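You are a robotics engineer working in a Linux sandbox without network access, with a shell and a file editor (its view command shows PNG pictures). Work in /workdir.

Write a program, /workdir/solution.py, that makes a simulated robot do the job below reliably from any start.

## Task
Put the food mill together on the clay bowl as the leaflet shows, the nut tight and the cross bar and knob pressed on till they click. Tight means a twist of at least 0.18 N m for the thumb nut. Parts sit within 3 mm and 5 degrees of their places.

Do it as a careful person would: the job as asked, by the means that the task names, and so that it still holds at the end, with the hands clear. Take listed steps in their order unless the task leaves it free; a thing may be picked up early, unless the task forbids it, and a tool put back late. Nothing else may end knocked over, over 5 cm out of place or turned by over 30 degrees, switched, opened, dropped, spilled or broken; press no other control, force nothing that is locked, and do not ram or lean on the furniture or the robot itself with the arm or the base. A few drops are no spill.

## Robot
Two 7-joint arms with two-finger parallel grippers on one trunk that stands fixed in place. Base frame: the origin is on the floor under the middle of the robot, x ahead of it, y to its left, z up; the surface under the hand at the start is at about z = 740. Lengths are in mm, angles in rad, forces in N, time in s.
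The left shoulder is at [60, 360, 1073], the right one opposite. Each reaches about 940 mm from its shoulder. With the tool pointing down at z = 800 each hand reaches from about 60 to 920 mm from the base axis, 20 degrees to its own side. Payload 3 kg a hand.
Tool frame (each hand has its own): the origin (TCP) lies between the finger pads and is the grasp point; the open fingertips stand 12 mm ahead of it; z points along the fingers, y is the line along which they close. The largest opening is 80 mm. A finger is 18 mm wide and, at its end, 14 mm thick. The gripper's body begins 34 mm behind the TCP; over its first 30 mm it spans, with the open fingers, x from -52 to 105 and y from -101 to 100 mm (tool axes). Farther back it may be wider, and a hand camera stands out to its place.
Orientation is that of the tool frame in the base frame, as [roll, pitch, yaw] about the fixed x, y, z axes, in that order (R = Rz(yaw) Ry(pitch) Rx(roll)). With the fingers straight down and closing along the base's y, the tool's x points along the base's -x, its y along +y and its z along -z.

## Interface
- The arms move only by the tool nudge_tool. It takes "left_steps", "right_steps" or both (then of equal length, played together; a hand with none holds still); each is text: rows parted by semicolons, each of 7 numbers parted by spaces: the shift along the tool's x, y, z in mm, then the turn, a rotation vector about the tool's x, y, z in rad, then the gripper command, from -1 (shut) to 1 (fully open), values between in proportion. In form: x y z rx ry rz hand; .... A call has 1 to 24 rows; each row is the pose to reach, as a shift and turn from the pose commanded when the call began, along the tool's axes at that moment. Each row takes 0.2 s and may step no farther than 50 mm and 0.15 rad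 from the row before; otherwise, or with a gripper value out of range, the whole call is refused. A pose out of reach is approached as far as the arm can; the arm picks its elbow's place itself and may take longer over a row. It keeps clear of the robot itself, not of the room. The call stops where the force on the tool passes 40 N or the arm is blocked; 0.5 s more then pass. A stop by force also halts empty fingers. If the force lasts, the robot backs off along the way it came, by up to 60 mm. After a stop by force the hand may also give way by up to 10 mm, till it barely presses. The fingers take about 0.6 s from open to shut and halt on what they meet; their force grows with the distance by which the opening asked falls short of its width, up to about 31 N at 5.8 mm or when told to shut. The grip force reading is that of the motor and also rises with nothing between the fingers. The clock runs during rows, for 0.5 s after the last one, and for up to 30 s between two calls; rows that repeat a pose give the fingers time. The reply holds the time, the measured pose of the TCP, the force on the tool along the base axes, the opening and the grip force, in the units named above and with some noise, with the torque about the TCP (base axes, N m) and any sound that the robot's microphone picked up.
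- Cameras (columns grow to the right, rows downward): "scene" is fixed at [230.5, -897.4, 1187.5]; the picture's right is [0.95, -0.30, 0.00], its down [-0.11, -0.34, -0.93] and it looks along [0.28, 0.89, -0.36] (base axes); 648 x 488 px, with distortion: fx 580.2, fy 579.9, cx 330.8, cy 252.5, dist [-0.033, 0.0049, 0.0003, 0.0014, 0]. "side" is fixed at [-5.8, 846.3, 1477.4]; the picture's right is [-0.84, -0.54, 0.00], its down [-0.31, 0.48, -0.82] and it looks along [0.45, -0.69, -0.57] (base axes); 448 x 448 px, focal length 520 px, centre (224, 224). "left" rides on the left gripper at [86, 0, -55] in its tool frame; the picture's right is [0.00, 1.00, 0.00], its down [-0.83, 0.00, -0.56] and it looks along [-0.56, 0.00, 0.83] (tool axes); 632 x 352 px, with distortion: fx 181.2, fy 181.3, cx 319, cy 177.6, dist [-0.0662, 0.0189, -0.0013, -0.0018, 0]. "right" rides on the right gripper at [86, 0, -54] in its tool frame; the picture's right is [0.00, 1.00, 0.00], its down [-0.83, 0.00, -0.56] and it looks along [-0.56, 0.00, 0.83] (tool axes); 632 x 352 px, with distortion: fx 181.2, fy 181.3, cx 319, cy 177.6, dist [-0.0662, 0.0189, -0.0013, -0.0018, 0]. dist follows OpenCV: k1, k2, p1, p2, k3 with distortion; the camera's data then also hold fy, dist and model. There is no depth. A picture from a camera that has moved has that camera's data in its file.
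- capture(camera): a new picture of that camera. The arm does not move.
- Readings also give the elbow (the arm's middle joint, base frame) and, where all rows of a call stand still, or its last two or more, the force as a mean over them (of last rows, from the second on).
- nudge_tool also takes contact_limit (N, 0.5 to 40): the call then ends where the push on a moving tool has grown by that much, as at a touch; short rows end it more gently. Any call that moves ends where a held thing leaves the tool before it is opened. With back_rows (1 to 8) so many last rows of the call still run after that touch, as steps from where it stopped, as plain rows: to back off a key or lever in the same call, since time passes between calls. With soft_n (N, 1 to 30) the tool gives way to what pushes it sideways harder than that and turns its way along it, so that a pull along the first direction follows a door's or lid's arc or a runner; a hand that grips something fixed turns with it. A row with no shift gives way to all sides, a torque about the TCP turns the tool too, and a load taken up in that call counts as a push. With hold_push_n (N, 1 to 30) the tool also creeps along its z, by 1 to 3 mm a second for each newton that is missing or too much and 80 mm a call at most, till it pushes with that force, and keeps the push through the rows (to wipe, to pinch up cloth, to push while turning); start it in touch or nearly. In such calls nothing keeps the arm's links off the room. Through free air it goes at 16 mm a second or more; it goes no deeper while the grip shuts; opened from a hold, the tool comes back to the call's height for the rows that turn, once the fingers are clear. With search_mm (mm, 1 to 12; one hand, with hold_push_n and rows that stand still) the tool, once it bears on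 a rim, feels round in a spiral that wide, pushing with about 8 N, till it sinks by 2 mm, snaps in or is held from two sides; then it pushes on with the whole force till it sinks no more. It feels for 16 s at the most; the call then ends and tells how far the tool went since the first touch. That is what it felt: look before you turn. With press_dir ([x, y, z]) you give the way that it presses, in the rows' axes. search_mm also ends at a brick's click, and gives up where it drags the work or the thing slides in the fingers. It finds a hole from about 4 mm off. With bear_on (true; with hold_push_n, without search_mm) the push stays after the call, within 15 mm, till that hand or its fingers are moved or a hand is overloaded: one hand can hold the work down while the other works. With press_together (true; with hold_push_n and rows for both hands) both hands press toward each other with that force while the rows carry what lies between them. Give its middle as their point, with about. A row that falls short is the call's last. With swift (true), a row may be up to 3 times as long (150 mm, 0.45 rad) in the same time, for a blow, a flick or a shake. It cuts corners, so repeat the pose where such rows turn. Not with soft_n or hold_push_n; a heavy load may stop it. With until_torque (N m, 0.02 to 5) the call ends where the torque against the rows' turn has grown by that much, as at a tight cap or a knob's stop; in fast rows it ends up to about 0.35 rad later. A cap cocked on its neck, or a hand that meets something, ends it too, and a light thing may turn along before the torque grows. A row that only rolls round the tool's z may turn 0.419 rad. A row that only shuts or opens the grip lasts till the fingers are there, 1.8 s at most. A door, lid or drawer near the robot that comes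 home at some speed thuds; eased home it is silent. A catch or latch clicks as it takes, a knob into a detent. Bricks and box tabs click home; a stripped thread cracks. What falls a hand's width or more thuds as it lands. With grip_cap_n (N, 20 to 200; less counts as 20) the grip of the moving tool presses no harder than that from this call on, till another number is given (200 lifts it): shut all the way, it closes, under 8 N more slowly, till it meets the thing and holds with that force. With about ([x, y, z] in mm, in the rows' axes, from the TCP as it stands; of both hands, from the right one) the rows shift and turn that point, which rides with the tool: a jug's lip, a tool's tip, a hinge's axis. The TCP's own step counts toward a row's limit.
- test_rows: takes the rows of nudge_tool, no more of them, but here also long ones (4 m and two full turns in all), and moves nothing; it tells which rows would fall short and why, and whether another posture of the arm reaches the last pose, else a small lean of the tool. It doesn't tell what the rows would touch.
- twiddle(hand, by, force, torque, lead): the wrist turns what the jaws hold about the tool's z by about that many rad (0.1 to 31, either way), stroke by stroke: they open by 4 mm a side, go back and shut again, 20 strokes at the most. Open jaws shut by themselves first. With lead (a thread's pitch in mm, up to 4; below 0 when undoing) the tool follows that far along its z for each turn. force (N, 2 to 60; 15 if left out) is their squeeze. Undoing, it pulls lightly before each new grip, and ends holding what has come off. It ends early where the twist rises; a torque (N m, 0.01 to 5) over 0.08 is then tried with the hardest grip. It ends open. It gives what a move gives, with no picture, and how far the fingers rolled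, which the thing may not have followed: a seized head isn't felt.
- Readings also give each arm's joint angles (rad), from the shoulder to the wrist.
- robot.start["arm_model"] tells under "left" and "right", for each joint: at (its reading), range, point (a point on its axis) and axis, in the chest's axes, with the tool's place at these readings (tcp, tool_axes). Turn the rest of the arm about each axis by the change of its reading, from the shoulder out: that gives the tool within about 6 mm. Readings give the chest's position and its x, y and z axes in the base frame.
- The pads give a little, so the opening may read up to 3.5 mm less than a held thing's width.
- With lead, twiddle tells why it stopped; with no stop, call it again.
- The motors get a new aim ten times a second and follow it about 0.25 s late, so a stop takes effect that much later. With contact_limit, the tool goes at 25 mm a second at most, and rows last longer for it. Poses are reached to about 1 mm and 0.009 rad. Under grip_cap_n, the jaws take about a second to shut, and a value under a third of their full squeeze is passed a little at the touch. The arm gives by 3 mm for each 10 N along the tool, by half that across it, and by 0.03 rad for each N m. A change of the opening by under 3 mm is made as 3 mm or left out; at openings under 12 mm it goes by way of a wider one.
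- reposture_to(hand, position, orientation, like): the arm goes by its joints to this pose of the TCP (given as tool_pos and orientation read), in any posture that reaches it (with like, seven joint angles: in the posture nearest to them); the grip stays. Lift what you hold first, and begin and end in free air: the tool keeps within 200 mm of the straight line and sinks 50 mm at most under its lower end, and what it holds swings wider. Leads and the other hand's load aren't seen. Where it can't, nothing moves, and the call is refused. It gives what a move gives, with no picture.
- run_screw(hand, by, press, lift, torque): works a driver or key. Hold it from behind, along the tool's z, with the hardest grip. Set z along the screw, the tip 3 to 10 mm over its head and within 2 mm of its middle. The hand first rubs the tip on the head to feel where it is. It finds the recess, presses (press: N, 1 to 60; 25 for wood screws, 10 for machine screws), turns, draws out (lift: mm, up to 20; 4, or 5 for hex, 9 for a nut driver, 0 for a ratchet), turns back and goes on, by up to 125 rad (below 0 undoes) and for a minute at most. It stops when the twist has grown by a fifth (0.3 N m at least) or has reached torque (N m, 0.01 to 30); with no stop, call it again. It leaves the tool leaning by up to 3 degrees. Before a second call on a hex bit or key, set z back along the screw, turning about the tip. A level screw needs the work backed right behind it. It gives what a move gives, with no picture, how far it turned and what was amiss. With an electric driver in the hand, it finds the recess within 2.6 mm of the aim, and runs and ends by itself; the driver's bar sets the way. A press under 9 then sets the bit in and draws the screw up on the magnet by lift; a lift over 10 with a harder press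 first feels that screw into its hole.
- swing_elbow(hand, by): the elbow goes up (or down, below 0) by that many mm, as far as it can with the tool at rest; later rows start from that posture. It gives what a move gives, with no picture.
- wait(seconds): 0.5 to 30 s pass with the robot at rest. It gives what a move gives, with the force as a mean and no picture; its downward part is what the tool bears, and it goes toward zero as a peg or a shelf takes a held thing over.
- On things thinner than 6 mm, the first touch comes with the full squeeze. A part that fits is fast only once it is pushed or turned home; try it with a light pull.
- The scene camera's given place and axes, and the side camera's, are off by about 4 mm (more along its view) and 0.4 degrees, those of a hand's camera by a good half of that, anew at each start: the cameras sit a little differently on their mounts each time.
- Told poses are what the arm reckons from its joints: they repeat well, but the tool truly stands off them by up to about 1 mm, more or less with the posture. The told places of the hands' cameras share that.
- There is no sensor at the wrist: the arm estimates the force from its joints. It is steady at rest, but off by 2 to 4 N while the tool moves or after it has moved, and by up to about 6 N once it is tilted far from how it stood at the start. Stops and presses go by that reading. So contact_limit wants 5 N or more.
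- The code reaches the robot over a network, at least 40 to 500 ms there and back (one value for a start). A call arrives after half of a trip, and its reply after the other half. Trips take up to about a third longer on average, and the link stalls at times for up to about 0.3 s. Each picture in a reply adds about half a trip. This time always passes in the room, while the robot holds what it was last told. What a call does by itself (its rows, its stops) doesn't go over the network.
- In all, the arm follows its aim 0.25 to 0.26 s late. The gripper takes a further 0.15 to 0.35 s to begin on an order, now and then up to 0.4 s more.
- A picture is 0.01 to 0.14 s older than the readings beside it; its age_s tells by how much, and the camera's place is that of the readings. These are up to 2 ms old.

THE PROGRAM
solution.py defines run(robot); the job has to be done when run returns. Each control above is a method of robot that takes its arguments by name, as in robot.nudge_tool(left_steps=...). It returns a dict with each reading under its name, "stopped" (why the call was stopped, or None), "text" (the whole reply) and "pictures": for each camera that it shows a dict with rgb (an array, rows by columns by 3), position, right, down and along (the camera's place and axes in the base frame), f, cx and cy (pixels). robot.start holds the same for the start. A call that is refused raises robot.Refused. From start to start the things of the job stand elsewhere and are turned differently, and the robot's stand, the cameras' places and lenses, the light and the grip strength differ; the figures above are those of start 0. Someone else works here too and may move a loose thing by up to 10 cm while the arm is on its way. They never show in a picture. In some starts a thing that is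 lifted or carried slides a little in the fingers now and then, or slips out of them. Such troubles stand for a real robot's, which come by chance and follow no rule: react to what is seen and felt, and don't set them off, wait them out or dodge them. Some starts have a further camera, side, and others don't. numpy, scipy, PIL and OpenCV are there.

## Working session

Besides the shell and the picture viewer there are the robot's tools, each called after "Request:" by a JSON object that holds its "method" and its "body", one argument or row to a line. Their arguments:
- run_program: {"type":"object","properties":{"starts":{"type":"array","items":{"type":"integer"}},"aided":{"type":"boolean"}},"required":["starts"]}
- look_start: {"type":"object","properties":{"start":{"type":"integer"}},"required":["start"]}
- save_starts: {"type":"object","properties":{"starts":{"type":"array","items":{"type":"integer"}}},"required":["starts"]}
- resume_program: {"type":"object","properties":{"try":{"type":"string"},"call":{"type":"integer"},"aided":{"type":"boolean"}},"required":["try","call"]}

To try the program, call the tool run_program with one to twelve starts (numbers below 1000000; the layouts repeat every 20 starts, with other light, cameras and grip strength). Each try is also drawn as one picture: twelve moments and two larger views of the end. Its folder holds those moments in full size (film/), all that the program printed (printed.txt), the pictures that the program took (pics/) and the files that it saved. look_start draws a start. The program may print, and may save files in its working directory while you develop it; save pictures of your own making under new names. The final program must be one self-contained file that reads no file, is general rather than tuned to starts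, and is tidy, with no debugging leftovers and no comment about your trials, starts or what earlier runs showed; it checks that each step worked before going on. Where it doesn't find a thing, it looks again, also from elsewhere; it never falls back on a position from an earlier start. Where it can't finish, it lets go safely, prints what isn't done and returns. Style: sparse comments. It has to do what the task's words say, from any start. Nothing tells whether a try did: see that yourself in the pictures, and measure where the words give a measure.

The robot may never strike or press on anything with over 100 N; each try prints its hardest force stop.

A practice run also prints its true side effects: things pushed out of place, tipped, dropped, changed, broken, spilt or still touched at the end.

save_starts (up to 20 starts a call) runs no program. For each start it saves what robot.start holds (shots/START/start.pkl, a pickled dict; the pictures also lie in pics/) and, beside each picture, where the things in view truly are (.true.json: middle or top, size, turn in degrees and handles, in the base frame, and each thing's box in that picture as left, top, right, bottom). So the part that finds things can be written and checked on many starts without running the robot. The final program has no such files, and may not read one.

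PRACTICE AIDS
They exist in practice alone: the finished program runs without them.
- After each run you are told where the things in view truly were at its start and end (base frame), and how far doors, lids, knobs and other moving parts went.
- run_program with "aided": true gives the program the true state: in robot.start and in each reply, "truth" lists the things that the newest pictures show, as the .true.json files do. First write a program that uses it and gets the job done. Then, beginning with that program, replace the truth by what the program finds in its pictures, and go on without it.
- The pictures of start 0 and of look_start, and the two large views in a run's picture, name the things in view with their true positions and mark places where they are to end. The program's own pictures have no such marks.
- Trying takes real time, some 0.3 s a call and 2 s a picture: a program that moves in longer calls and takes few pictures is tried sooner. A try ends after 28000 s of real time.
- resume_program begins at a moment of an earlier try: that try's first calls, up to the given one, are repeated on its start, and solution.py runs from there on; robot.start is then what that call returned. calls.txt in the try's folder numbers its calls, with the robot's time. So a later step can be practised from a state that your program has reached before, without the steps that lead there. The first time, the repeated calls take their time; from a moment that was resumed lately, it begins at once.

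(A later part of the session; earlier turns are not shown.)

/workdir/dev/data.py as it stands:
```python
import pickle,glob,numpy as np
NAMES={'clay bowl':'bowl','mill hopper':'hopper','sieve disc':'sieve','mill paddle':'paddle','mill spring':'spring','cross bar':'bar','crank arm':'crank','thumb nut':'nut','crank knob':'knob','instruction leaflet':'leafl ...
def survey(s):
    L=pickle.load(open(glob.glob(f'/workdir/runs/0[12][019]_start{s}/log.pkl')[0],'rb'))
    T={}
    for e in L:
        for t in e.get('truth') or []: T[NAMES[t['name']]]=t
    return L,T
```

```bash
cd /workdir && sed -n 1,330p src/g_job.py
```

```text
# ---------------------------------------------------------------- the scene

SURVEY = ((380, 110, 0), (680, 130, 0), (760, 430, 0), (600, 470, -1.2))
SECOND_SURVEY = ((450, 0, 0.6), (620, 20, -0.6), (700, 290, 0.6), (420, 330, -0.7))
THINGS = (BOWL, HOPPER, BOARD, LEAFLET, BAR, SIEVE, PADDLE, KNOB, NUT, CRANK, SPRING)
SURE = 0.52


def flipped(kind, pose):
    return pose @ Pose(2 * kind.middle * UP, turn([math.pi, 0, 0]))


def alike(kind, pose, reference):
    """Of the poses that look the same as this one, the nearest to the reference."""
    if kind is SPRING and pose.R[:, 2] @ reference.R[:, 2] < 0:
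        pose = flipped(kind, pose)
    twist = (pose.inv @ reference).yaw
    return pose @ upright((0, 0, 0), twist - (kind.turns < ROUND) * wrap(twist, 2 * math.pi / kind.turns))


class Scene:
    """Where the things were last seen, and which of them belong to the mill by now."""

    def __init__(self):
        self.poses, self.mill, self.table, self.hopper_yaw = {}, [], None, 0.0

    def cloud(self, near=None, without=(), poses=None):
        poses = {**self.poses, **(poses or {})}
        points = np.vstack([np.zeros((0, 3))] + [pose(k.bulk) for k, pose in poses.items() if k not in without])
        return points if near is None else points[np.linalg.norm(points[:, :2] - near[:2], axis=1) < 420]

    def loose_top(self, carried):
        """The top of the tallest thing that someone may have moved meanwhile."""
        return self.cloud(without=(LEAFLET, carried, *self.mill))[:, 2].max(initial=TABLE + 20)

    def others(self, kind):
        return [(other.shape, self.poses[other]) for other in self.mill if other is not kind]

    def search(self, kind, chart, known):
        allowed = chart.cover(self.table, 4)
        for other in known:
            alike = other.colour == kind.colour or (kind is SPRING and other is not BOARD)
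            if other is not kind and (alike or other in (BOWL, HOPPER, LEAFLET)):
                allowed &= ~chart.cover(self.poses[other](other.bulk * (0.8 if other is BOWL else 1)), 4)
        rating, pose = find(kind, chart, allowed, self.poses.get(BOARD), self.poses.get(kind))
        note("search", kind, rating, pose)  # dev
        return pose if rating > SURE else None

    def survey(self, views):
        chart = Chart(views, (150, -700), (1150, 800))
        if self.table is None:
            self.table = chart.places(np.argwhere(chart.table_top()))
        known = list(self.mill)
        for kind in THINGS:
            pose = None if kind in self.mill else self.search(kind, chart, known)
            if pose is not None:
                self.poses[kind] = pose
                known.append(kind)
        self.poses = {kind: self.poses[kind] for kind in known}

    def spot(self, kind, views):
        """Looks for a loose thing round its last place. The newest view has to show it, too."""
        middle = self.poses[kind](kind.middle)[:2]
        pose = self.search(kind, Chart(views, middle - 160, middle + 160), self.poses)
        if pose is None:
            return False
        if kind is SPRING:
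            pose = fit(kind.shape, pose, views, (3, 3, 0.1, 0.003, 0.003, 0.1))[0]
        self.poses[kind] = pose
        return judge(kind, pose, views[-1:], np.zeros(6), reaches=(2,))[0] > 0.7 * SURE

    def spot_mill(self, views):
        """Measures the hopper on the bowl, and takes the parts in it along."""
        last, slack = self.poses[HOPPER], (5, 5, 1, 0.004, 0.004, 0.1)
        pose, support = fit(HOPPER.shape, last, views, slack, self.others(HOPPER))
        note("mill", HOPPER, support, pose)  # dev
        if support < 0.33:
            chart = Chart(views, last.p[:2] - 160, last.p[:2] + 160)
            guesses = chart.search(HOPPER, upright(last.p * UP), np.ones(chart.size, bool))
            fits = [fit(HOPPER.shape, guess, views, slack, self.others(HOPPER)) for _, guess in guesses]
            pose, support = max(fits + [(pose, support)], key=lambda found: found[1])
        if support < 0.25:
            raise Trouble("the mill is not where it was")
        pose = upright(pose.p, pose.yaw)
        for kind in self.mill:
            if kind is not BOWL or norm(pose.p - last.p) > 12:
                self.poses[kind] = pose @ last.inv @ self.poses[kind]

    def refine(self, kind, views, slack):
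        pose, support = fit(kind.shape, self.poses[kind], views, slack, self.others(kind), (4, 3, 2, 2, 1.5))
        note("refine", kind, support, pose)  # dev
        if support > 0.25:
            self.poses[kind] = pose
        return support > 0.25

    def seats(self, part):
        """The poses in which the part is in its place."""
        seat = self.poses[part.base] @ part.seat
        yaw = self.mill_yaw(part.kind)
        return [upright(seat.p, yaw + 2 * math.pi * k / part.kind.turns) for k in range(part.kind.turns)]

    def mill_yaw(self, kind):
        if kind is HOPPER:
            return self.hopper_yaw
        yaw = self.poses[HOPPER].yaw
        return yaw + wrap(self.poses[PADDLE].yaw - yaw, math.pi / 2) if kind is CRANK else yaw


# ---------------------------------------------------------------- the job

Option = collections.namedtuple("Option", "cost arm tool grip goal")
by_cost = operator.itemgetter(0)
STROKE, TIGHT = 0.73, 0.24
TAPS = [r * level(2 * math.pi * k / count) for r, count in ((0, 1), (1.2, 6), (0, 1), (2.3, 8)) for k in range(count)]


class Job:
    def __init__(self, robot):
        readings = dict(robot.start)
        self.arms = [Arm(robot, name, readings) for name in ("left", "right")]
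        self.scene = Scene()

    # ---- getting about

    def fits_through(self, arm, tool, cloud, margin):
        gaps = list(clearance(arm, tool, arm.gap, cloud))
        if arm.load:
            bulk, pose = arm.load.kind.bulk, tool @ arm.held
            gaps += [box_gap(pose.inv(cloud), bulk.min(0), bulk.max(0)), pose(bulk)[:, 2].min() - TABLE]
        return min(gaps) > margin

    def obstacles(self, arm, near=None):
        return self.scene.cloud(near, [arm.load.kind] if arm.load else [])

    def travel(self, arm, goal):
        """Goes over whatever lies between, and carries no higher than it has to."""
        start, cloud, pace = arm.aim, self.obstacles(arm), 24.0 if arm.load else 40.0
        far = norm((goal.p - start.p)[:2]) > 110 or start.apart(goal)[1] > 0.5
        floor = min(start.p[2], goal.p[2])
        if far and arm.load:
            hang = start.p[2] - (start @ arm.held)(arm.load.kind.bulk)[:, 2].min()
            floor = max(floor, self.scene.loose_top(arm.load.kind) + 12 + hang)
        elif far:
            floor = max(floor, TABLE + 125 if LEAFLET in self.scene.poses else 1075)
        path, needs = [start] + arm.swing(start, goal.at_height(start.p[2]), pace), []
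        for pose in path:
            near = cloud[np.linalg.norm(cloud[:, :2] - pose.p[:2], axis=1) < 420]
            z = max(floor, near[:, 2].max(initial=0) + 120)
            while z > floor and self.fits_through(arm, pose.at_height(max(z - 12, floor)), near, 20 if far else 9):
                z = max(z - 12, floor)
            needs.append(min(z, 1120))
        needs[0], needs[-1] = max(needs[0], start.p[2] * (not far)), max(needs[-1], goal.p[2])
        heights = [min(max(needs[:k + 2]), max(needs[max(k - 1, 0):])) for k in range(len(path))]
        stations = [start] + [pose.at_height(z) for pose, z in zip(path, heights)] + [goal]
        arm.follow([pose for a, b in zip(stations, stations[1:]) if max(a.apart(b)) > 1e-3
                    for pose in straight(a, b, pace + 1)] or [goal])

    def park(self, arm):
        if arm.pose.apart(arm.rest)[0] > 20:
            self.travel(arm, arm.rest)

    def make_way(self, arm):
        for other in self.arms:
            if other is not arm:
                self.park(other)

    def look_from(self, arm, tool, offsets):
        """Views from beside and above the tool pose, each as far up as it takes to be clear."""
        views, cloud = [], self.obstacles(arm, tool.p)
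        for aside, above in offsets:
            pose = tool.moved(aside * unit(tool.R[:, 1] * (1, 1, 0)) + above * UP)
            while arm.skeleton(pose)[2] < 0 and norm((pose.p - arm.shoulder)[:2]) > 500:
                pose = pose.moved(8 * unit((arm.shoulder - pose.p) * (1, 1, 0)))
                if norm(pose.p - tool.p) > 160:
                    break
            while pose.p[2] < 1100 and not self.fits_through(arm, pose, cloud, 12):
                pose = pose.raised(10)
            self.travel(arm, pose)
            views.append(arm.look())
        return views

    def survey(self, stations=SURVEY):
        views = []
        for arm in self.arms:
            self.make_way(arm)
            arm.opening, shots = WIDE, []
            for x, y, yaw in stations:
                self.travel(arm, hand_pose((x, y * arm.side, 1075), yaw * arm.side, -0.17))
                shots.append(arm.shot())
            self.park(arm)
            shots.append(arm.shot())
            if arm.mount is MOUNT:
                arm.calibrate(shots)
            views += [arm.view(*shot) for shot in shots]
        self.scene.survey(views)

    def require(self, *kinds):
        for stations in (SURVEY, SECOND_SURVEY, None):
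            missing = [kind.name for kind in kinds if kind not in self.scene.poses]
            if not missing:
                return
            if stations is None:
                raise Trouble(f"the {missing[0]} was not found")
            self.survey(stations)

    # ---- planning

    def options(self, part, start, goals, poses=None):
        """Ways to take the part from start to one of the goals, the easiest first."""
        kind, costs, options = part.kind, {}, []
        clouds = {"from": self.scene.cloud(start.p, poses={**(poses or {}), kind: start})}
        if goals:
            clouds["to"] = self.scene.cloud(goals[0].p, [kind], poses)

        def cost(arm, tool, grip, where):
            key = (arm.name, where, *np.round([*tool.p, *30 * tool.R.ravel()]))
            if key not in costs:
                costs[key] = strain(arm, tool, grip.opening, clouds[where])
            return costs[key]

        fallen = start.tilt > 0.6
        uses = ["fallen"] if fallen else ["any"] if goals and not on_table(goals[0]) else ["any", "relay"]
        starts = [start, flipped(kind, start)] if fallen and kind is SPRING else [start]
        for arm, pose, grip in itertools.product(self.arms, starts, part.grips):
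            tool = pose @ grip.pose
            if grip.use in uses and (taking := grip.bother + cost(arm, tool, grip, "from")) < math.inf:
                ends = [(cost(arm, (goal @ grip.pose).raised(part.drop(grip, goal) + 3), grip, "to")
                         + 0.1 * part.drop(grip, goal) * (kind is SIEVE), goal) for goal in goals]
                placing, goal = min(ends, key=lambda end: end[0], default=(0, None))
                if placing < math.inf:
                    options.append(Option(taking + placing, arm, tool, grip, goal))
        return sorted(options, key=by_cost)

    def free_places(self, part):
        """Poses on bare table, far from other things and within reach of both arms."""
        kind, hull = part.kind, cv2.convexHull(np.float32(self.scene.table))
        cloud, radius = self.scene.cloud(without=[kind])[::3], np.linalg.norm(kind.bulk[:, :2], axis=1).max()
        rated = []
        for x, y in itertools.product(range(300, 860, 35), range(-420, 421, 35)):
            room = (np.linalg.norm(cloud[:, :2] - (x, y), axis=1) - 0.7 * np.minimum(cloud[:, 2] - TABLE, 100)).min()
            reach = max(norm(arm.shoulder[:2] - (x, y)) for arm in self.arms)
            if room > radius + 15 and cv2.pointPolygonTest(hull, (x, y), True) > radius + 25:
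                rated.append((max(reach - 700, 0) - min(room - radius, 70), x, y))
        chosen = []
        for _, x, y in sorted(rated):
            if all(math.dist((x, y), place) > 100 for place in chosen):
                chosen.append((x, y))
        count = ROUND // 2 if kind.turns < ROUND else ROUND
        return [[upright((x, y, TABLE), 2 * math.pi * k / count) for k in range(count)] for x, y in chosen[:6]]

    def first_in_reach(self, part, options):
        for option in options[:60:3]:
            _, arm, tool, grip, goal = option
            self.make_way(arm)
            end = (goal @ grip.pose).raised(part.drop(grip, goal))
            if arm.reaches(tool.raised(110), tool, tool.raised(110), end.raised(80), end):
                return option
        return None

    def plan(self, part):
        """A way straight to the part's seat, else to a place on the table from which there is one."""
        start, seats = self.scene.poses[part.kind], self.scene.seats(part)
        direct = self.options(part, start, seats)
        note("options", part.kind, [(round(o[0], 1), o[1].name) for o in direct[:2]])  # dev
        if choice := self.first_in_reach(part, [option for option in direct if option.cost < 8]):
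            return choice
        relays = []
        for places in self.free_places(part):
            for goals in [places] if part.kind.turns == ROUND else [[place] for place in places]:
                there = self.options(part, start, goals)
                if there and (onward := self.options(part, there[0].goal, seats)):
                    relays += [option._replace(cost=option.cost + onward[0].cost) for option in there[:6]]
            if len(relays) > 10:
                break
        note("relays", part.kind, [(round(o[0], 1), o[1].name) for o in sorted(relays, key=by_cost)[:2]])  # dev
        if choice := self.first_in_reach(part, sorted(direct + relays, key=by_cost)):
            return choice
        raise Trouble(f"no way to take the {part.kind.name}")

    def teams(self, shaft, towards, cloud):
        """The arms that could hold the crank and turn the nut, the easiest pair first."""
        fork, wrench = holding_poses(shaft, towards)
        teams = []
        for holder, turner in itertools.permutations(self.arms):
            cost = strain(holder, fork, 30, cloud) + strain(holder, backed(fork, 50), 30, cloud)
            cost += max(strain(turner, wrench.moved(spin=k * STROKE * UP), 36, cloud) for k in (-1, 1))
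            cost += abs(wrap(heading(holder.shoulder - shaft) - towards)) ** 2
            cost += 4 * max(0, math.cos(heading(turner.shoulder - shaft) - towards))
            if cost < math.inf:
                teams.append((cost, holder, turner))
        return sorted(teams, key=by_cost)

    def choose_hopper_yaw(self):
        """The crank has to point at an arm that can hold it, and the handle must not bar the way to the parts."""
        scene, rated = self.scene, []
        seat = (scene.poses[BOWL] @ PARTS[HOPPER].seat).p
        for yaw in np.linspace(-math.pi, math.pi, 24, endpoint=False):
            mill = {HOPPER: upright(seat, yaw)}
            teams = self.teams(seat + 6 * UP, yaw, scene.cloud(seat, [k for k in PARTS if k is not HOPPER], mill))
            if not teams:
                continue
            cost, bulk = teams[0][0], mill[HOPPER](HOPPER.bulk[::4])
            for kind in (k for k in PARTS if k is not HOPPER and k in scene.poses):
                points = scene.poses[kind](kind.bulk[::4])
                apart = np.linalg.norm(points[:, None, :2] - bulk[:, :2], axis=2).min()
                if apart < 130:
                    taking = self.options(PARTS[kind], scene.poses[kind], [], mill)
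                    cost += min(taking[0][0] if taking else 20, 20) - 1.5 + 30 * (apart < 8)
            placing = self.options(PARTS[HOPPER], scene.poses[HOPPER], list(mill.values()))
            rated.append((cost + min(placing[0][0] if placing else 8, 8), yaw, teams[0][1]))
        note("yaws", [(round(c, 1), round(math.degrees(y))) for c, y, _ in sorted(rated, key=by_cost)[:4]])  # dev
        for _, yaw, holder in sorted(rated, key=by_cost):
            fork = holding_poses(seat + 6 * UP, yaw)[0]
            if holder.reaches(backed(fork, 50).raised(60), backed(fork, 50), fork):
                scene.hopper_yaw = yaw
                return
        raise Trouble("no arm could hold the crank")

    # ---- taking and placing

    def approach(self, part):
        """Brings a hand over the part, and tells how to take it from where it lies now."""
        kind, scene = part.kind, self.scene
        for _ in range(5):
            self.require(kind)
            option = self.plan(part)
            arm, expected = option.arm, scene.poses[kind]
            arm.opening = option.grip.opening
```

```bash
cd /workdir && sed -n 330,600p src/g_job.py; cat dev/hooks.py dev/build.py
```

```text
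            arm.opening = option.grip.opening
            if not scene.spot(kind, self.look_from(arm, option.tool, ((-35, 85), (35, 85), (0, 45)))):
                if not scene.spot(kind, self.look_from(arm, option.tool, ((40, 170), (-40, 150)))):
                    del scene.poses[kind]
                continue
            seen = alike(kind, scene.poses[kind], expected)
            tool = seen @ expected.inv @ option.tool
            shift, angle = seen.apart(expected)
            if shift < 15 and angle < 0.25 and strain(arm, tool, arm.opening, scene.cloud(tool.p)) < math.inf:
                return option._replace(tool=tool)
        raise Trouble(f"the {kind.name} was not in sight")

    def take(self, part, arm, tool, grip):
        arm.settle(backed(tool, 30))
        note("grasp", part.kind, tool)  # dev
        if arm.feel(tool, tool.R[:, 2], 3.5, 7) > 3:
            raise Trouble(f"something is in the way to the {part.kind.name}")
        arm.grip, arm.held = grip, Pose(arm.pose.inv(tool.p) * (1, 0, 1)) @ grip.pose.inv
        arm.jaws(SHUT, grip_cap_n=200)
        if not max(grip.width - 4, 1.5) < arm.gap < grip.width + 3:
            raise Trouble(f"the fingers missed the {part.kind.name}")
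        arm.load = part
        arm.move(arm.aim.raised(25), 6)

    def check_load(self, arm, views):
        """Measures how the part sits in the fingers."""
        kind, views = arm.load.kind, [view.from_tool() for view in views]
        spin = 0.05 if kind is PADDLE else 0.02
        snug = fit(kind.shape, arm.held, views, (0.5, 0.4, 0.5, 0.01, 0.02, spin), reaches=(4, 3, 2, 2, 1.5))
        note("snug", kind, snug[1], arm.held, snug[0])  # dev
        slid = [fit(kind.shape, (Pose((x, 0, z), turn([0, pivot, 0])) @ arm.held), views, (3, 0.4, 3, 0.01, 0.1, spin))
                for x, z, pivot in ((0, 0, 0), (0, 5, 0), (4, 2, 0), (-4, 2, 0), (0, 2, 0.2), (0, 2, -0.2))]
        slid = max(slid, key=lambda found: found[1])
        note("slid", kind, slid[1], arm.held, slid[0])  # dev
        if kind is not SPRING:
            arm.held = slid[0] if slid[1] > snug[1] + 0.03 else snug[0]

    def set_down(self, arm, goal):
        self.check_load(arm, self.look_from(arm, goal @ arm.held.inv, ((0, 30),)))
        tool = goal @ arm.held.inv
        arm.settle(tool.raised(10))
        arm.feel(tool.raised(-4), -UP, 1.5, 6)
        self.let_go(arm)

    def let_go(self, arm):
        self.scene.poses[arm.load.kind] = arm.pose @ arm.held
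        arm.jaws(arm.grip.opening)
        arm.move(backed(arm.aim, 45), 12)

    def line_up(self, arm, goal):
        """Measures the held part and its seat, and brings the one over the other."""
        part, scene = arm.load, self.scene
        top = scene.cloud(without=set(THINGS) - {BOWL, *scene.mill})[:, 2].max()
        hover = max(part.lead, top - goal.p[2]) + 14
        views = self.look_from(arm, goal @ arm.held.inv, ((-32, hover + 10), (32, hover + 10), (0, hover)))
        self.check_load(arm, views)
        views = [view.without((view.tool @ arm.held)(part.kind.bulk)) for view in views]
        if part.base is BOWL:
            scene.spot(BOWL, views)
        else:
            scene.spot_mill(views)
        if part.base in (PADDLE, CRANK):
            scene.refine(part.base, views, (0.7, 0.7, 0.3, 0.003, 0.003, 0.05))
        seat = min(scene.seats(part), key=lambda pose: pose.apart(goal)[1])
        tool = seat @ arm.held.inv
        note("seat", part.kind, seat, tool)  # dev
        self.travel(arm, tool.raised(hover))
        arm.settle(tool.raised(part.lead + 4), 12)
        return seat

    def lower(self, arm, seat):
        """Lowers the part, tapping round where it is blocked. Tells whether it has gone in."""
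        part, tool = arm.load, seat @ arm.held.inv
        end = part.drop(arm.grip, seat) or -1.5
        for tap in TAPS:
            aim = tool.moved(tap)
            if tap is not TAPS[0]:
                arm.follow([arm.aim.raised(3), aim.at_height(arm.aim.p[2] + 3)])
            short = end + arm.feel(aim.raised(end), -UP, 1.8, 9 if part.clicks else 6)
            note("down", part.kind, tap, short)  # dev
            if short < max(part.leeway, end + 4):
                return True
        arm.move(arm.aim.at_height(tool.p[2] + part.lead + 14), 5)
        return False

    def insert(self, arm, goal):
        part, scene = arm.load, self.scene
        for _ in range(2):
            seat = self.line_up(arm, goal)
            if self.lower(arm, seat):
                break
        else:
            raise Trouble(f"the {part.kind.name} does not go on")
        if part.kind is PADDLE:
            seat = self.centre_paddle(arm, seat)
        if part.clicks:
            self.press_home(arm)
        self.let_go(arm)
        scene.poses[part.kind] = seat

    def centre_paddle(self, arm, seat):
        """The sieve has play in the hopper, and the cross bar only fits a shaft that stands in the middle."""
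        seat = Pose((*self.scene.poses[HOPPER].p[:2], seat.p[2]), seat.R)
        tool = seat @ arm.held.inv
        arm.follow([arm.aim.raised(3), tool.at_height(arm.aim.p[2] + 4)])
        arm.feel(tool.raised(-1.5), -UP, 1.8, 6)
        return seat

    def press_home(self, arm):
        for limit in (14, 18, 22, 26, 30, 0):
            if "snap" in arm.heard or "click" in arm.heard:
                return
            if limit:
                arm.feel(arm.aim.raised(-6 - 0.35 * limit), -UP, 1.2, limit)
                note("press", limit, arm.heard, arm.pose)  # dev
        raise Trouble("it did not click")

    def confirm(self, arm, kind, tool):
        """Checks from two sides that the part sits in its place."""
        scene = self.scene
        views = self.look_from(arm, tool, ((35, 70), (-35, 70)))
        if kind is not HOPPER:
            scene.spot_mill(views)
        seat = scene.poses[kind]
        pose, support = fit(kind.shape, seat, views, (2, 2, 2, 0.03, 0.03, 0.1), scene.others(kind))
        note("confirm", kind, support, seat, pose)  # dev
        scene.poses[kind] = seat if kind is SPRING else upright((*pose.p[:2], seat.p[2]), pose.yaw)
        scene.mill = list(dict.fromkeys([BOWL, *scene.mill, kind]))

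    def mount(self, part):
        for _ in range(8):
            try:
                _, arm, tool, grip, goal = self.approach(part)
                self.take(part, arm, tool, grip)
                if on_table(goal):
                    self.set_down(arm, goal)
                    continue
                arm.heard = ""
                self.insert(arm, goal)
                self.confirm(arm, part.kind, goal @ grip.pose)
                return
            except Slip as slip:
                print(f"The {part.kind.name} slipped out of the fingers.")
                note("SLIP", part.kind, slip.arm.pose)  # dev
                self.look_for(slip.arm, part.kind)
            except Trouble as trouble:
                print(f"Trouble with the {part.kind.name}: {trouble}.")
                note("TROUBLE", str(trouble))  # dev
                self.withdraw()
        raise Trouble(f"the {part.kind.name} is not in its place")

    # ---- when things go wrong

    def look_for(self, arm, kind):
        """Looks for a thing that has fallen out of this hand."""
        scene, below = self.scene, (arm.pose @ arm.held).at_height(TABLE)
        scene.poses[kind] = below = upright(below.p, below.yaw)
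        arm.opening = WIDE
        arm.move(arm.aim.raised(40), 12)
        above = hand_pose(below.p, heading(below.p - arm.shoulder), -0.17)
        if not scene.spot(kind, self.look_from(arm, above, ((-90, 190), (90, 190), (0, 150)))):
            del scene.poses[kind]

    def withdraw(self):
        """Takes both hands up and away, and puts whatever they hold on a free place."""
        for arm in self.arms:
            if arm.pose.apart(arm.rest)[0] < 20:
                continue
            with contextlib.suppress(Trouble):
                if not arm.load:
                    arm.jaws(max(arm.opening, min(arm.gap + 14, WIDE)))
                    arm.move(backed(arm.aim, 45), 8)
                    continue
                arm.move(arm.aim.raised(arm.load.lead + 20), 8)
                self.put_aside(arm)

    def put_aside(self, arm):
        part = arm.load
        for places in self.free_places(part):
            cloud = self.scene.cloud(places[0].p, [part.kind])
            cost, goal = min(((strain(arm, goal @ arm.held.inv, arm.grip.opening, cloud), goal) for goal in places), key=by_cost)
            if cost < math.inf:
                return self.set_down(arm, goal)
        raise Trouble(f"no room to put the {part.kind.name} down")

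    # ---- the nut

    def fork_crank(self):
        """One hand takes the crank's pin loosely between its fingers. Tells which, and which is left to turn."""
        scene = self.scene
        shaft, towards = scene.poses[PADDLE].p, scene.poses[HOPPER].yaw + 0.05
        fork, _ = holding_poses(shaft, scene.poses[CRANK].yaw)
        for _, holder, turner in self.teams(shaft, towards, scene.cloud(shaft)):
            self.make_way(holder)
            if holder.reaches(backed(fork, 50).raised(60), backed(fork, 50), fork):
                break
        else:
            raise Trouble("no arm can hold the crank")
        holder.opening = 30
        self.travel(holder, backed(fork, 50))
        holder.settle(backed(fork, 30))
        if holder.feel(fork, fork.R[:, 2], 4, 8) > 4:
            raise Trouble("something is in the way to the crank's pin")
        holder.jaws(13)
        holder.move(holding_poses(shaft, towards)[0], 4)
        return holder, turner, towards

    def tighten(self):
        """Turns the nut stroke by stroke. Its twist shows in the force with which the crank bears on the fork."""
        scene = self.scene
        holder, turner, towards = self.fork_crank()
        shaft = scene.poses[PADDLE].p
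        wrench = holding_poses(shaft, towards)[1]
        turner.opening = 36
        self.travel(turner, wrench.raised(60))
        turner.settle(wrench.raised(25))
        if turner.feel(wrench, -UP, 4, 8) > 3:
            raise Trouble("something is in the way to the nut")
        off_centre = (scene.poses[BOWL].p - shaft) * (1, 1, 0)
        wrench = wrench.moved(off_centre * min(1, 2 / (norm(off_centre) + 1e-6)))

        def bearing():
            return holder.reading("force") @ level(towards - math.pi / 2) * CRANK_PIN / 1000

        squeeze, peaks = 20, [0.0]
        for stroke in range(60):
            turner.jaws(33)
            turner.roll_to(wrench.raised(-min(0.2 * stroke, 1.5)).moved(spin=STROKE * UP))
            rest, left, twists = bearing(), 2 * STROKE, [0.0]
            turner.jaws(SHUT, grip_cap_n=squeeze)
            if turner.gap < 20:
                raise Trouble("the nut is not on its stud")
            while left > 0.01 and max(twists) < TIGHT:
                step = min(left, 2 * STROKE if stroke < 18 and peaks[-1] < 0.06 else 0.3 if twists[-1] > 0.1 else STROKE)
                stopped = turner.roll(step, until_torque=0.5)
                twists.append(bearing() - rest)
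                left = 0 if stopped else left - step
            peaks.append(max(twists))
            note("stroke", stroke, twists, NUT)  # dev
            if peaks[-1] >= TIGHT or min(peaks[-2:]) >= 0.21:
                break
            if min(peaks[-2:]) > 0.1:
                squeeze += 4
        else:
            raise Trouble("the nut does not get tight")
        turner.jaws(36)
        turner.move(turner.aim.raised(70), 15)
        self.park(turner)
        holder.jaws(30)
        holder.move(backed(holder.aim, 50), 12)
        scene.poses[NUT] = scene.poses[NUT].raised(-6)
        scene.poses[CRANK] = upright(scene.poses[CRANK].p, towards - 0.05)
        self.park(holder)
        self.confirm(turner, NUT, wrench)

    def assemble(self):
        self.require(BOWL, HOPPER)
        self.choose_hopper_yaw()
        for kind, part in PARTS.items():
            self.mount(part)
            if kind is NUT:
                self.tighten()
        for arm in self.arms:
            self.park(arm)
import pickle,time
LOG=[]; OUT=open('log.txt','w'); JOB=[None]; TRUTH={}; NCALL=[0]
NAMES={'clay bowl':'bowl','mill hopper':'hopper','sieve disc':'sieve','mill paddle':'paddle','mill spring':'spring','cross bar':'bar','crank arm':'crank','thumb nut':'nut','crank knob':'knob','instruction leaflet':'leaflet','wide drying board':'board'}
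def fmt(x):
    if isinstance(x,Pose):
        z=x.R[:,2]*np.sign(x.R[2,2]); yaw=x.yaw if x.R[2,2]>0 else Pose(R=x.R@DOWN).yaw
        return '(%.1f %.1f %.1f y%.1f t%.1f,%.1f)'%(*x.p,math.degrees(yaw),math.degrees(z[0]),math.degrees(z[1]))
    if isinstance(x,Kind): return x.name
    if isinstance(x,(float,np.floating)): return '%.2f'%x
    if isinstance(x,(tuple,list,np.ndarray)): return '['+' '.join(fmt(v) for v in x)+']'
    return str(x)
def true_of(kind):
    t=TRUTH.get(kind.name)
    if not t: return ''
    c=np.array(t['centre'],float); y=math.radians(t['yaw']); m={'hopper':(0,-42.5),'crank':(33.7,0)}.get(kind.name,(0,0)); c[:2]-=turn(y*UP)[:2,:2]@m
    return ' TRUE(%.1f %.1f %.0f y%.0f t%s)'%(c[0],c[1],t['foot_top_z'][0],t['yaw'],t['tilt'])
def note(*a):
    t=JOB[0].arms[0].readings['time_s']; k=[x for x in a if isinstance(x,Kind)]
    print('%6.1f #%d'%(t,NCALL[0]),*map(fmt,a),true_of(k[0]) if k and a[0] not in('snug','slid','options','relays') else '',file=OUT,flush=True)
    LOG.append(dict(tag='note',a=[(x.p,x.R) if isinstance(x,Pose) else x.name if isinstance(x,Kind) else x for x in a if not isinstance(x,Arm)]))
def log_call(arm,poses,options,reply):
    ex=[l[:200] for l in reply['text'].split('\n') if not l.startswith(('left_','right_','chest','time_s','left joints','right joints'))]
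    w,a=arm.pose.apart(poses[-1])
    print('      . %6.1f #%d %s n%d %s err %.1f %.3f gap %.1f F%s %s %s'%(reply['time_s'],NCALL[0],arm.name[0],len(poses),fmt(arm.pose),w,a,arm.gap,reply[arm.name+'_force'],options or '',ex or ''),file=OUT,flush=True)
class Spy:
    def __init__(s,r): s._r=r; s.start=r.start; s.Refused=r.Refused
    def __getattr__(s,n):
        f=getattr(s._r,n)
        def g(**k):
            NCALL[0]+=1; r=f(**k)
            if n=='capture':
                for t in r.get('truth') or []: TRUTH[NAMES[t['name']]]=t
                a=[a for a in JOB[0].arms if a.name==k['camera']]
                if a: a=a[0]; LOG.append(dict(tag='pic',n=NCALL[0],cam=a.name,pic=r['pictures'][a.name],p=a.pose.p,R=a.pose.R,gap=a.gap,truth=r.get('truth'),load=a.load and a.load.kind.name,held=a.load and (a.held.p,a.held.R)))
            return r
        return g
def run(robot):
    job=JOB[0]=Job(Spy(robot)); t0=time.process_time()
    try:
        job.assemble()
    except Trouble as e: print('UNFINISHED',e)
    finally:
        pickle.dump(LOG+[dict(tag='cal',arms={a.name:(a.mount.p,a.bias,a.tint) for a in job.arms})],open('log.pkl','wb')); print('cpu %.0f'%(time.process_time()-t0))
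import sys,glob,re
files=sorted(glob.glob('/workdir/src/*.py'))
mode=sys.argv[1]
s=''.join(open(f).read() for f in files)
if mode=='final':
    s=''.join(l for l in s.splitlines(True) if not l.rstrip().endswith('# dev'))
else:
    for f in sys.argv[2:]: s+='\n\n'+open(f).read()
open('/workdir/solution.py','w').write(s); compile(s,'s','exec'); print(len(s.splitlines()),'lines')
```

```bash
cd /workdir; cat tmp/held.py; cat tmp/conf.py; cat tmp/det.py; cat tmp/plan.py; cat dev/lib.py
```

```text
exec(open('dev/lib.py').read())
H=pickle.load(open('tmp/holds.pkl','rb')); K={k.name:k for k in THINGS}
def hviews(h):
    m,b,t=h['cal']
    return [View(e['pic'],(camera_pose(e['pic'])@MOUNT.inv).moved(-b),Pose(m,MOUNT.R),e['gap'],t) for e in h['pics']]
def err(h,V,held):
    t=[x for x in h['pics'][-1]['truth'] if NAMES[x['name']]==h['kind']]
    if not t: return 'no truth'
    t=t[0]; k=K[h['kind']]; w=V[-1].tool@held
    mid=np.array({'hopper':(0,-42.5,40.5),'crank':(33.7,0,13)}.get(k.name,k.middle)); d=V[-1].tool.R.T@(w(mid)-t['centre'])
    return '%5.1f %5.1f %5.1f t%4.1f/%d'%(*d,np.degrees(w.tilt),t['tilt'])
def dev(held,nom):
    d=held@nom.inv; return '[%4.1f %4.1f %4.1f|%5.1f %5.1f %5.1f]'%(*d.p,*np.degrees(rotvec(d.R)))
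if __name__=='__main__':
  for name in sys.argv[1:]:
    for h in H:
        if h['kind']!=name: continue
        V=hviews(h); W=[v.from_tool() for v in V]; k=K[name]; nom=Pose(*h['held']); t0=time.process_time()
        snug=fit(k.shape,nom,W,(0.5,0.4,0.5,0.01,0.02,0.02),reaches=(4,3,2,2,1.5))
        size=np.linalg.norm(nom(k.bulk),axis=1).max(); a=min(.2,12/size); b=min(.1,10/size)
        starts=[Pose((0,0,z),turn([r,p,0]))@nom for z in (0,4,8,12) for p in (0,-a,a) for r in (0,-b,b)]
        slack=(2,0.5,4,0.05,0.1,0.03)
        rough=sorted((fit(k.shape,s,W[-1:],slack,reaches=(8,6,4,3,2)) for s in starts),key=lambda f:-f[1])[:6]
        best=max((fit(k.shape,s,W,slack,reaches=(3,2,1.5)) for s,_ in rough),key=lambda f:f[1])
        print(f"{h['run']:12s}{name} g{h['pics'][-1]['gap']:.1f} nom {err(h,V,nom)} | snug {snug[1]:.2f} {err(h,V,snug[0])} | free {best[1]:.2f} {err(h,V,best[0])} {dev(best[0],nom)} {time.process_time()-t0:.0f}s",flush=True)
exec(open('dev/lib.py').read())
K={k.name:k for k in THINGS}; ORDER=list(PARTS)
def mk(e,cal):
    m,b,t=cal[e['cam']]; return View(e['pic'],(camera_pose(e['pic'])@MOUNT.inv).moved(-b),Pose(m,MOUNT.R),e['gap'],t)
res=collections.defaultdict(list)
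for run in sorted(glob.glob('runs/026_*')):
    try: L=pickle.load(open(run+'/log.pkl','rb'))
    except Exception: continue
    cal=L[-1]['arms']; pics=[]; C=[]
    for e in L:
        if e['tag']=='pic': pics=(pics+[e])[-2:]
        elif e['tag']=='note' and e['a'][0]=='confirm': C.append((K[e['a'][1]],Pose(*e['a'][3]),pics))
    for i,(k,seat,P) in enumerate(C):
        if i and C[i-1][0] is k: continue
        others=[(q.shape,s) for q,s,_ in C[:i]]
        for tag,PP in (('pos',P),('neg',C[i-1][2] if i else None)):
            if not PP: continue
            V=[mk(e,cal) for e in PP]
            pose,sup=fit(k.shape,seat,V,(2,2,2,.03,.03,.1),others,(4,3,2,1.5))
            con=np.mean([v.contrast(k.colour,pose(k.patch)) for v in V])
            res[k.name,tag].append('%.2f/%.2f/%.1f'%(sup,con,norm(pose.p-seat.p)))
for key,v in res.items(): print(*key,*v)
exec(open('dev/lib.py').read())
K=[BOWL,HOPPER,BOARD,LEAFLET,BAR,SIEVE,PADDLE,KNOB,NUT,CRANK,SPRING]
def centre(k,pose): return pose((k.bulk.min(0)+k.bulk.max(0))/2)
for s in map(int,sys.argv[1:]):
    L,T=survey(s); t0=time.process_time(); V=cviews(L); ch=Chart(V,(200,-650),(1150,750))
    top=ch.table_top(); out=''; found={}
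    for k in K:
        free=top.copy()
        for o,p in found.items():
            if o in (BOWL,HOPPER,LEAFLET) or o.colour==k.colour or (k is SPRING and o is not BOARD): free&=~ch.cover(p(o.bulk),6)
        sc,q=find(k,ch,free,found.get(BOARD)); found[k]=q
        away=~ch.cover(centre(k,q)[None]+[[0,0,0],[1,0,0],[0,1,0]],60)
        s2=find(k,ch,free&away,found.get(BOARD))[0] if k in (SPRING,NUT,KNOB,CRANK,PADDLE,SIEVE) else 0
        e=centre(k,q)-T[k.name]['centre']; dy=np.degrees(wrap(q.yaw-np.radians(T[k.name]['yaw']),2*np.pi/k.turns))
        if k in (SPRING,NUT,CRANK,SIEVE) or norm(e[:2])>4 or (k.turns<24 and abs(dy)>3): out+=f" {k.name[:3]} {sc:.2f}"+(f"/{s2:.2f}" if s2 else '')+f" {norm(e[:2]):.0f},{e[2]:.0f}"+(f",{dy:.0f}" if k.turns<24 else '')+(f" t{np.degrees(q.tilt):.0f}" if q.tilt>.05 else '')+'|'
    print(s,'%.0fs'%(time.process_time()-t0),out,flush=True)
exec(open('dev/lib.py').read())
TR=pickle.load(open('tmp/truth.pkl','rb'))
def note(*a): pass
class Fake:
    class Refused(Exception): pass
    def __init__(s): s.start={'chest position':[0,0,1073],**{n+'_tool_pos':[400,0,1100] for n in ('left','right')},**{n+'_orientation':[3.14,0,3.14] for n in ('left','right')}}
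def true_pose(k,t):
    R=turn(np.radians(t['yaw'])*UP)
    if k is SPRING and t['tilt']>45: R=turn(np.radians(95)*UP)@turn(LYING); return Pose(vec(*t['centre'])-R@k.middle,R)
    if k is CRANK and t['tilt']>2:
        return None
    p=vec(*t['centre'])-R@k.middle; p[2]=t['foot_top_z'][0]; return Pose(p,R)
Arm.reaches=lambda s,*a:True
Job.make_way=lambda s,a:None
for s in map(int,sys.argv[1:]):
    job=Job(Fake()); sc=job.scene; t0=time.process_time()
    fn=f'tmp/scene{s}.pkl'
    try: P,sc.table=pickle.load(open(fn,'rb')); sc.poses={k:Pose(*P[k.name]) for k in THINGS if k.name in P}
    except FileNotFoundError:
        sc.survey(cviews(survey(s+20)[0])); pickle.dump(({k.name:(p.p,p.R) for k,p in sc.poses.items()},sc.table),open(fn,'wb'))
    for k in THINGS:
        if k not in sc.poses: sc.poses[k]=true_pose(k,TR[s][k.name])
        elif k is not SPRING and TR[s][k.name]['tilt']<2: sc.poses[k]=upright((*sc.poses[k].p[:2],TR[s][k.name]['foot_top_z'][0]),sc.poses[k].yaw)
    t0=time.process_time()
    try:
        job.choose_hopper_yaw(); out=f'{s} yaw {np.degrees(sc.hopper_yaw):.0f} {time.process_time()-t0:.0f}s:'
        for k,part in PARTS.items():
            for _ in range(3):
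                t0=time.process_time(); c,arm,tool,grip,goal=job.plan(part); grip=grip.pose; sc.poses[k]=goal
                out+=f" {k.name[:3]}{arm.name[0].upper()}"+(f" p{np.arcsin(-grip.R[2,0]):.1f}" if abs(grip.R[2,0])>.01 else '')+('>tab' if goal.p[2]<770 else '')+f"({c:.0f}"+(f",{time.process_time()-t0:.0f}s)" if time.process_time()-t0>2 else ')')
                if goal.p[2]>770: break
    except Trouble as e: out+=f' FAIL {e}'
    print(out,flush=True)
import sys,pickle,glob,time
sys.path[:0]=['/workdir/dev','/workdir/tmp']
from data import *
from mont import mont
for f in sorted(glob.glob('/workdir/src/*.py')): exec(compile(open(f).read(),f,'exec'))
np.set_printoptions(precision=2,suppress=True,linewidth=200)
def tint_of(pics):
    t=np.vstack([chroma(p['rgb'])[:222:3,::3].reshape(-1,2) for p in pics]); return np.median(t[t[:,0]<np.percentile(t[:,0],15)+.05],0)
def views_of(L,mounts=None):
    out=[]
    for cam in ('left','right'):
        E=[e for e in L if e['cam']==cam and 'p' in e]
        if not E: continue
        tint=tint_of([e['pic'] for e in E])
        bias=np.median([(camera_pose(e['pic'])@MOUNT.inv).p-e['p'] for e in E],0)
        for e in E:
            v=View(e['pic'],(camera_pose(e['pic'])@MOUNT.inv).moved(-bias),mounts[cam] if mounts else MOUNT,e['gap'],tint); v.cam=cam; v.tag=e['tag']; out.append(v)
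    return out
def overlay(v,items,c,half,n=380,gain=1.25):
    u,w=v.project(np.array(c,float)); h=half*181/max(v.pose.inv(c)[2],20); s=n/2/h
    im=cv2.warpAffine(np.ascontiguousarray(v.rgb[...,::-1]),np.array([[-1/s,0,u+h],[0,-1/s,w+h]]),(n,n),flags=cv2.INTER_CUBIC|cv2.WARP_INVERSE_MAP)
    im=np.clip(im*gain,0,255).astype(np.uint8)
    for sh,pose in items:
        P,T,ok=sh.edges(pose.inv(v.pose.p)); P=pose(P[ok])
        if len(P): P=P[v.sees(P)]
        for a,b in v.project(P): cv2.circle(im,(int(round((u+h-a)*s)),int(round((w+h-b)*s))),1,(0,0,255),-1)
    return im
def label(im,t): cv2.putText(im,t,(4,16),0,.5,(0,255,255),1); return im

def cviews(L):
    V=views_of(L); M={c:calibrate([v for v in V if v.cam==c and v.gap>79]) for c in {v.cam for v in V}}
    return views_of(L,M)
def gsolve(f,D,items,reaches,free=(0,1,5),log=True):
    """items: list of [pose, views]"""
    n=len(D); m=len(free)
    for reach in reaches:
        N=n+m*len(items); H=np.eye(N)*.02; G=np.zeros(N); sh=f(**D); alts=[f(**{**D,k:D[k]+1e-4}) for k in D]; rr=[]
        for i,(pose,V) in enumerate(items):
            idx=np.r_[0:n,n+m*i:n+m*i+m]
            for v in V:
                eye=pose.inv(v.pose.p); P,T,ok=sh.edges(eye); ok&=v.sees(pose(P))
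                if ok.sum()<5: continue
                W=pose(P[ok]); uv=v.project(W); t=unit(v.project(pose(P[ok]+.1*T[ok]))-uv); nn=np.c_[t[:,1],-t[:,0]]
                off,w=v.find_edges(uv,nn,reach); w=w/(1+(off/(reach/4))**2); J=[]
                for a in alts:
                    P2=a.edges(eye)[0]; J.append(((v.project(pose(P2[ok]))-uv)*nn).sum(1)/1e-4 if len(P2)==len(P) else 0*off)
                for k in free:
                    e=np.zeros(6); e[k]=1e-5; J.append(((v.project(pose.moved(e[:3],e[3:])(P[ok]))-uv)*nn).sum(1)/1e-5)
                J=np.array(J).T; H[np.ix_(idx,idx)]+=J.T@(J*w[:,None]); G[idx]+=J.T@(w*off); rr+=list(off[w>.1])
        x=np.linalg.solve(H,G)
        for i,k in enumerate(D): D[k]+=x[i]
        for i,it in enumerate(items): e=np.zeros(6); e[list(free)]=x[n+m*i:n+m*i+m]; it[0]=it[0].moved(e[:3],e[3:])
    if log: print({k:round(float(v),2) for k,v in D.items()},'res %.2f'%np.median(np.abs(rr)))
def tpose(t,z=740): return upright((*t['centre'][:2],z),np.radians(t['yaw']))
def run_views(run):
    L=pickle.load(open(f'/workdir/runs/{run}/log.pkl','rb')); cal=L[-1]['arms']; out=[]
    for e in L:
        if e['tag']!='pic': continue
        m,b,t=cal[e['cam']]
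        class Lazy(dict):
            def __missing__(s,k,e=e,m=m,b=b,t=t):
                s['v']=View(e['pic'],(camera_pose(e['pic'])@MOUNT.inv).moved(-b),Pose(m,MOUNT.R),e['gap'],t); return s['v']
        d=Lazy(e); d['T']={NAMES[t['name']]:t for t in e.get('truth') or []}; out.append(d)
    return out
```

```bash
cd /workdir && ls runs | tail -30; ls shots | tr '\n' ' '; cat tmp/holds.py; cat tmp/dbg.py; df -h . | tail -1
```

```text
019_start25
020_start26
020_start27
020_start28
020_start29
020_start30
020_start31
020_start32
020_start33
020_start34
020_start35
020_start36
020_start37
021_start38
021_start39
022_start11
023_start11
023_start12
023_start16
023_start8
024_start8
025_start8
026_start0
026_start1
026_start11
026_start12
026_start16
026_start3
026_start4
026_start8
0 1 10 11 12 13 14 15 16 17 18 19 2 3 4 5 6 7 8 9 exec(open('dev/lib.py').read())
out=[]
for run in sorted(glob.glob('runs/02[5-9]_*')+glob.glob('runs/03*')):
    try: L=pickle.load(open(run+'/log.pkl','rb'))
    except Exception: continue
    cal=L[-1]['arms']; pics=[]; nominal=None
    for e in L:
        if e['tag']=='pic': pics=(pics+[e])[-3:]
        elif e['tag']=='note' and e['a'][0]=='grasp': nominal=None
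        elif e['tag']=='note' and e['a'][0]=='snug':
            P=[p for p in pics if p['load']==e['a'][1] and p['n']>pics[-1]['n']-8]
            nominal=nominal or e['a'][3]
            out.append(dict(run=run[5:],kind=e['a'][1],pics=P,held=nominal,cal=cal[P[-1]['cam']]))
pickle.dump(out,open('tmp/holds.pkl','wb')); print(len(out))
import sys
args=sys.argv[1:]; sys.argv=sys.argv[:1]
exec(open('tmp/plan.py').read())
s=int(args[0]); name=args[1]; use=args[2]
job=Job(Fake()); sc=job.scene
P,sc.table=pickle.load(open(f'tmp/scene{s}.pkl','rb')); sc.poses={k:Pose(*P[k.name]) for k in THINGS if k.name in P}
k=[k for k in THINGS if k.name==name][0]; part=PARTS[k]
for q,p in sc.poses.items(): print(q.name,p.p.round(),round(np.degrees(p.yaw)),round(np.degrees(p.tilt)))
start=sc.poses[k]
for arm in job.arms:
  rows=[]
  for g in part.grips:
    if g.use!=use: continue
    grip=g.pose; tool=start@grip
    ease=min(arm.skeleton(pose)[2] for pose in (tool, tool.raised(70)))
    if ease<-20: continue
    cl={q.name:np.round(np.min([clearance(arm,pose,g.opening,p(q.bulk)) for pose in (tool,backed(tool,45))],0)).tolist() for q,p in sc.poses.items() if q in (k,LEAFLET,BOWL,PADDLE)}
    rows.append((arm.name,grip.p.round(),round(np.degrees(Pose(R=tool.R@DOWN).yaw)),round(np.arcsin(-grip.R[2,0]),2),round(ease),cl))
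  for r in rows[:20]: print(*r)
print(len(job.free_places(part)))
/dev/vda        252G  3.6G   78G   5% /
```

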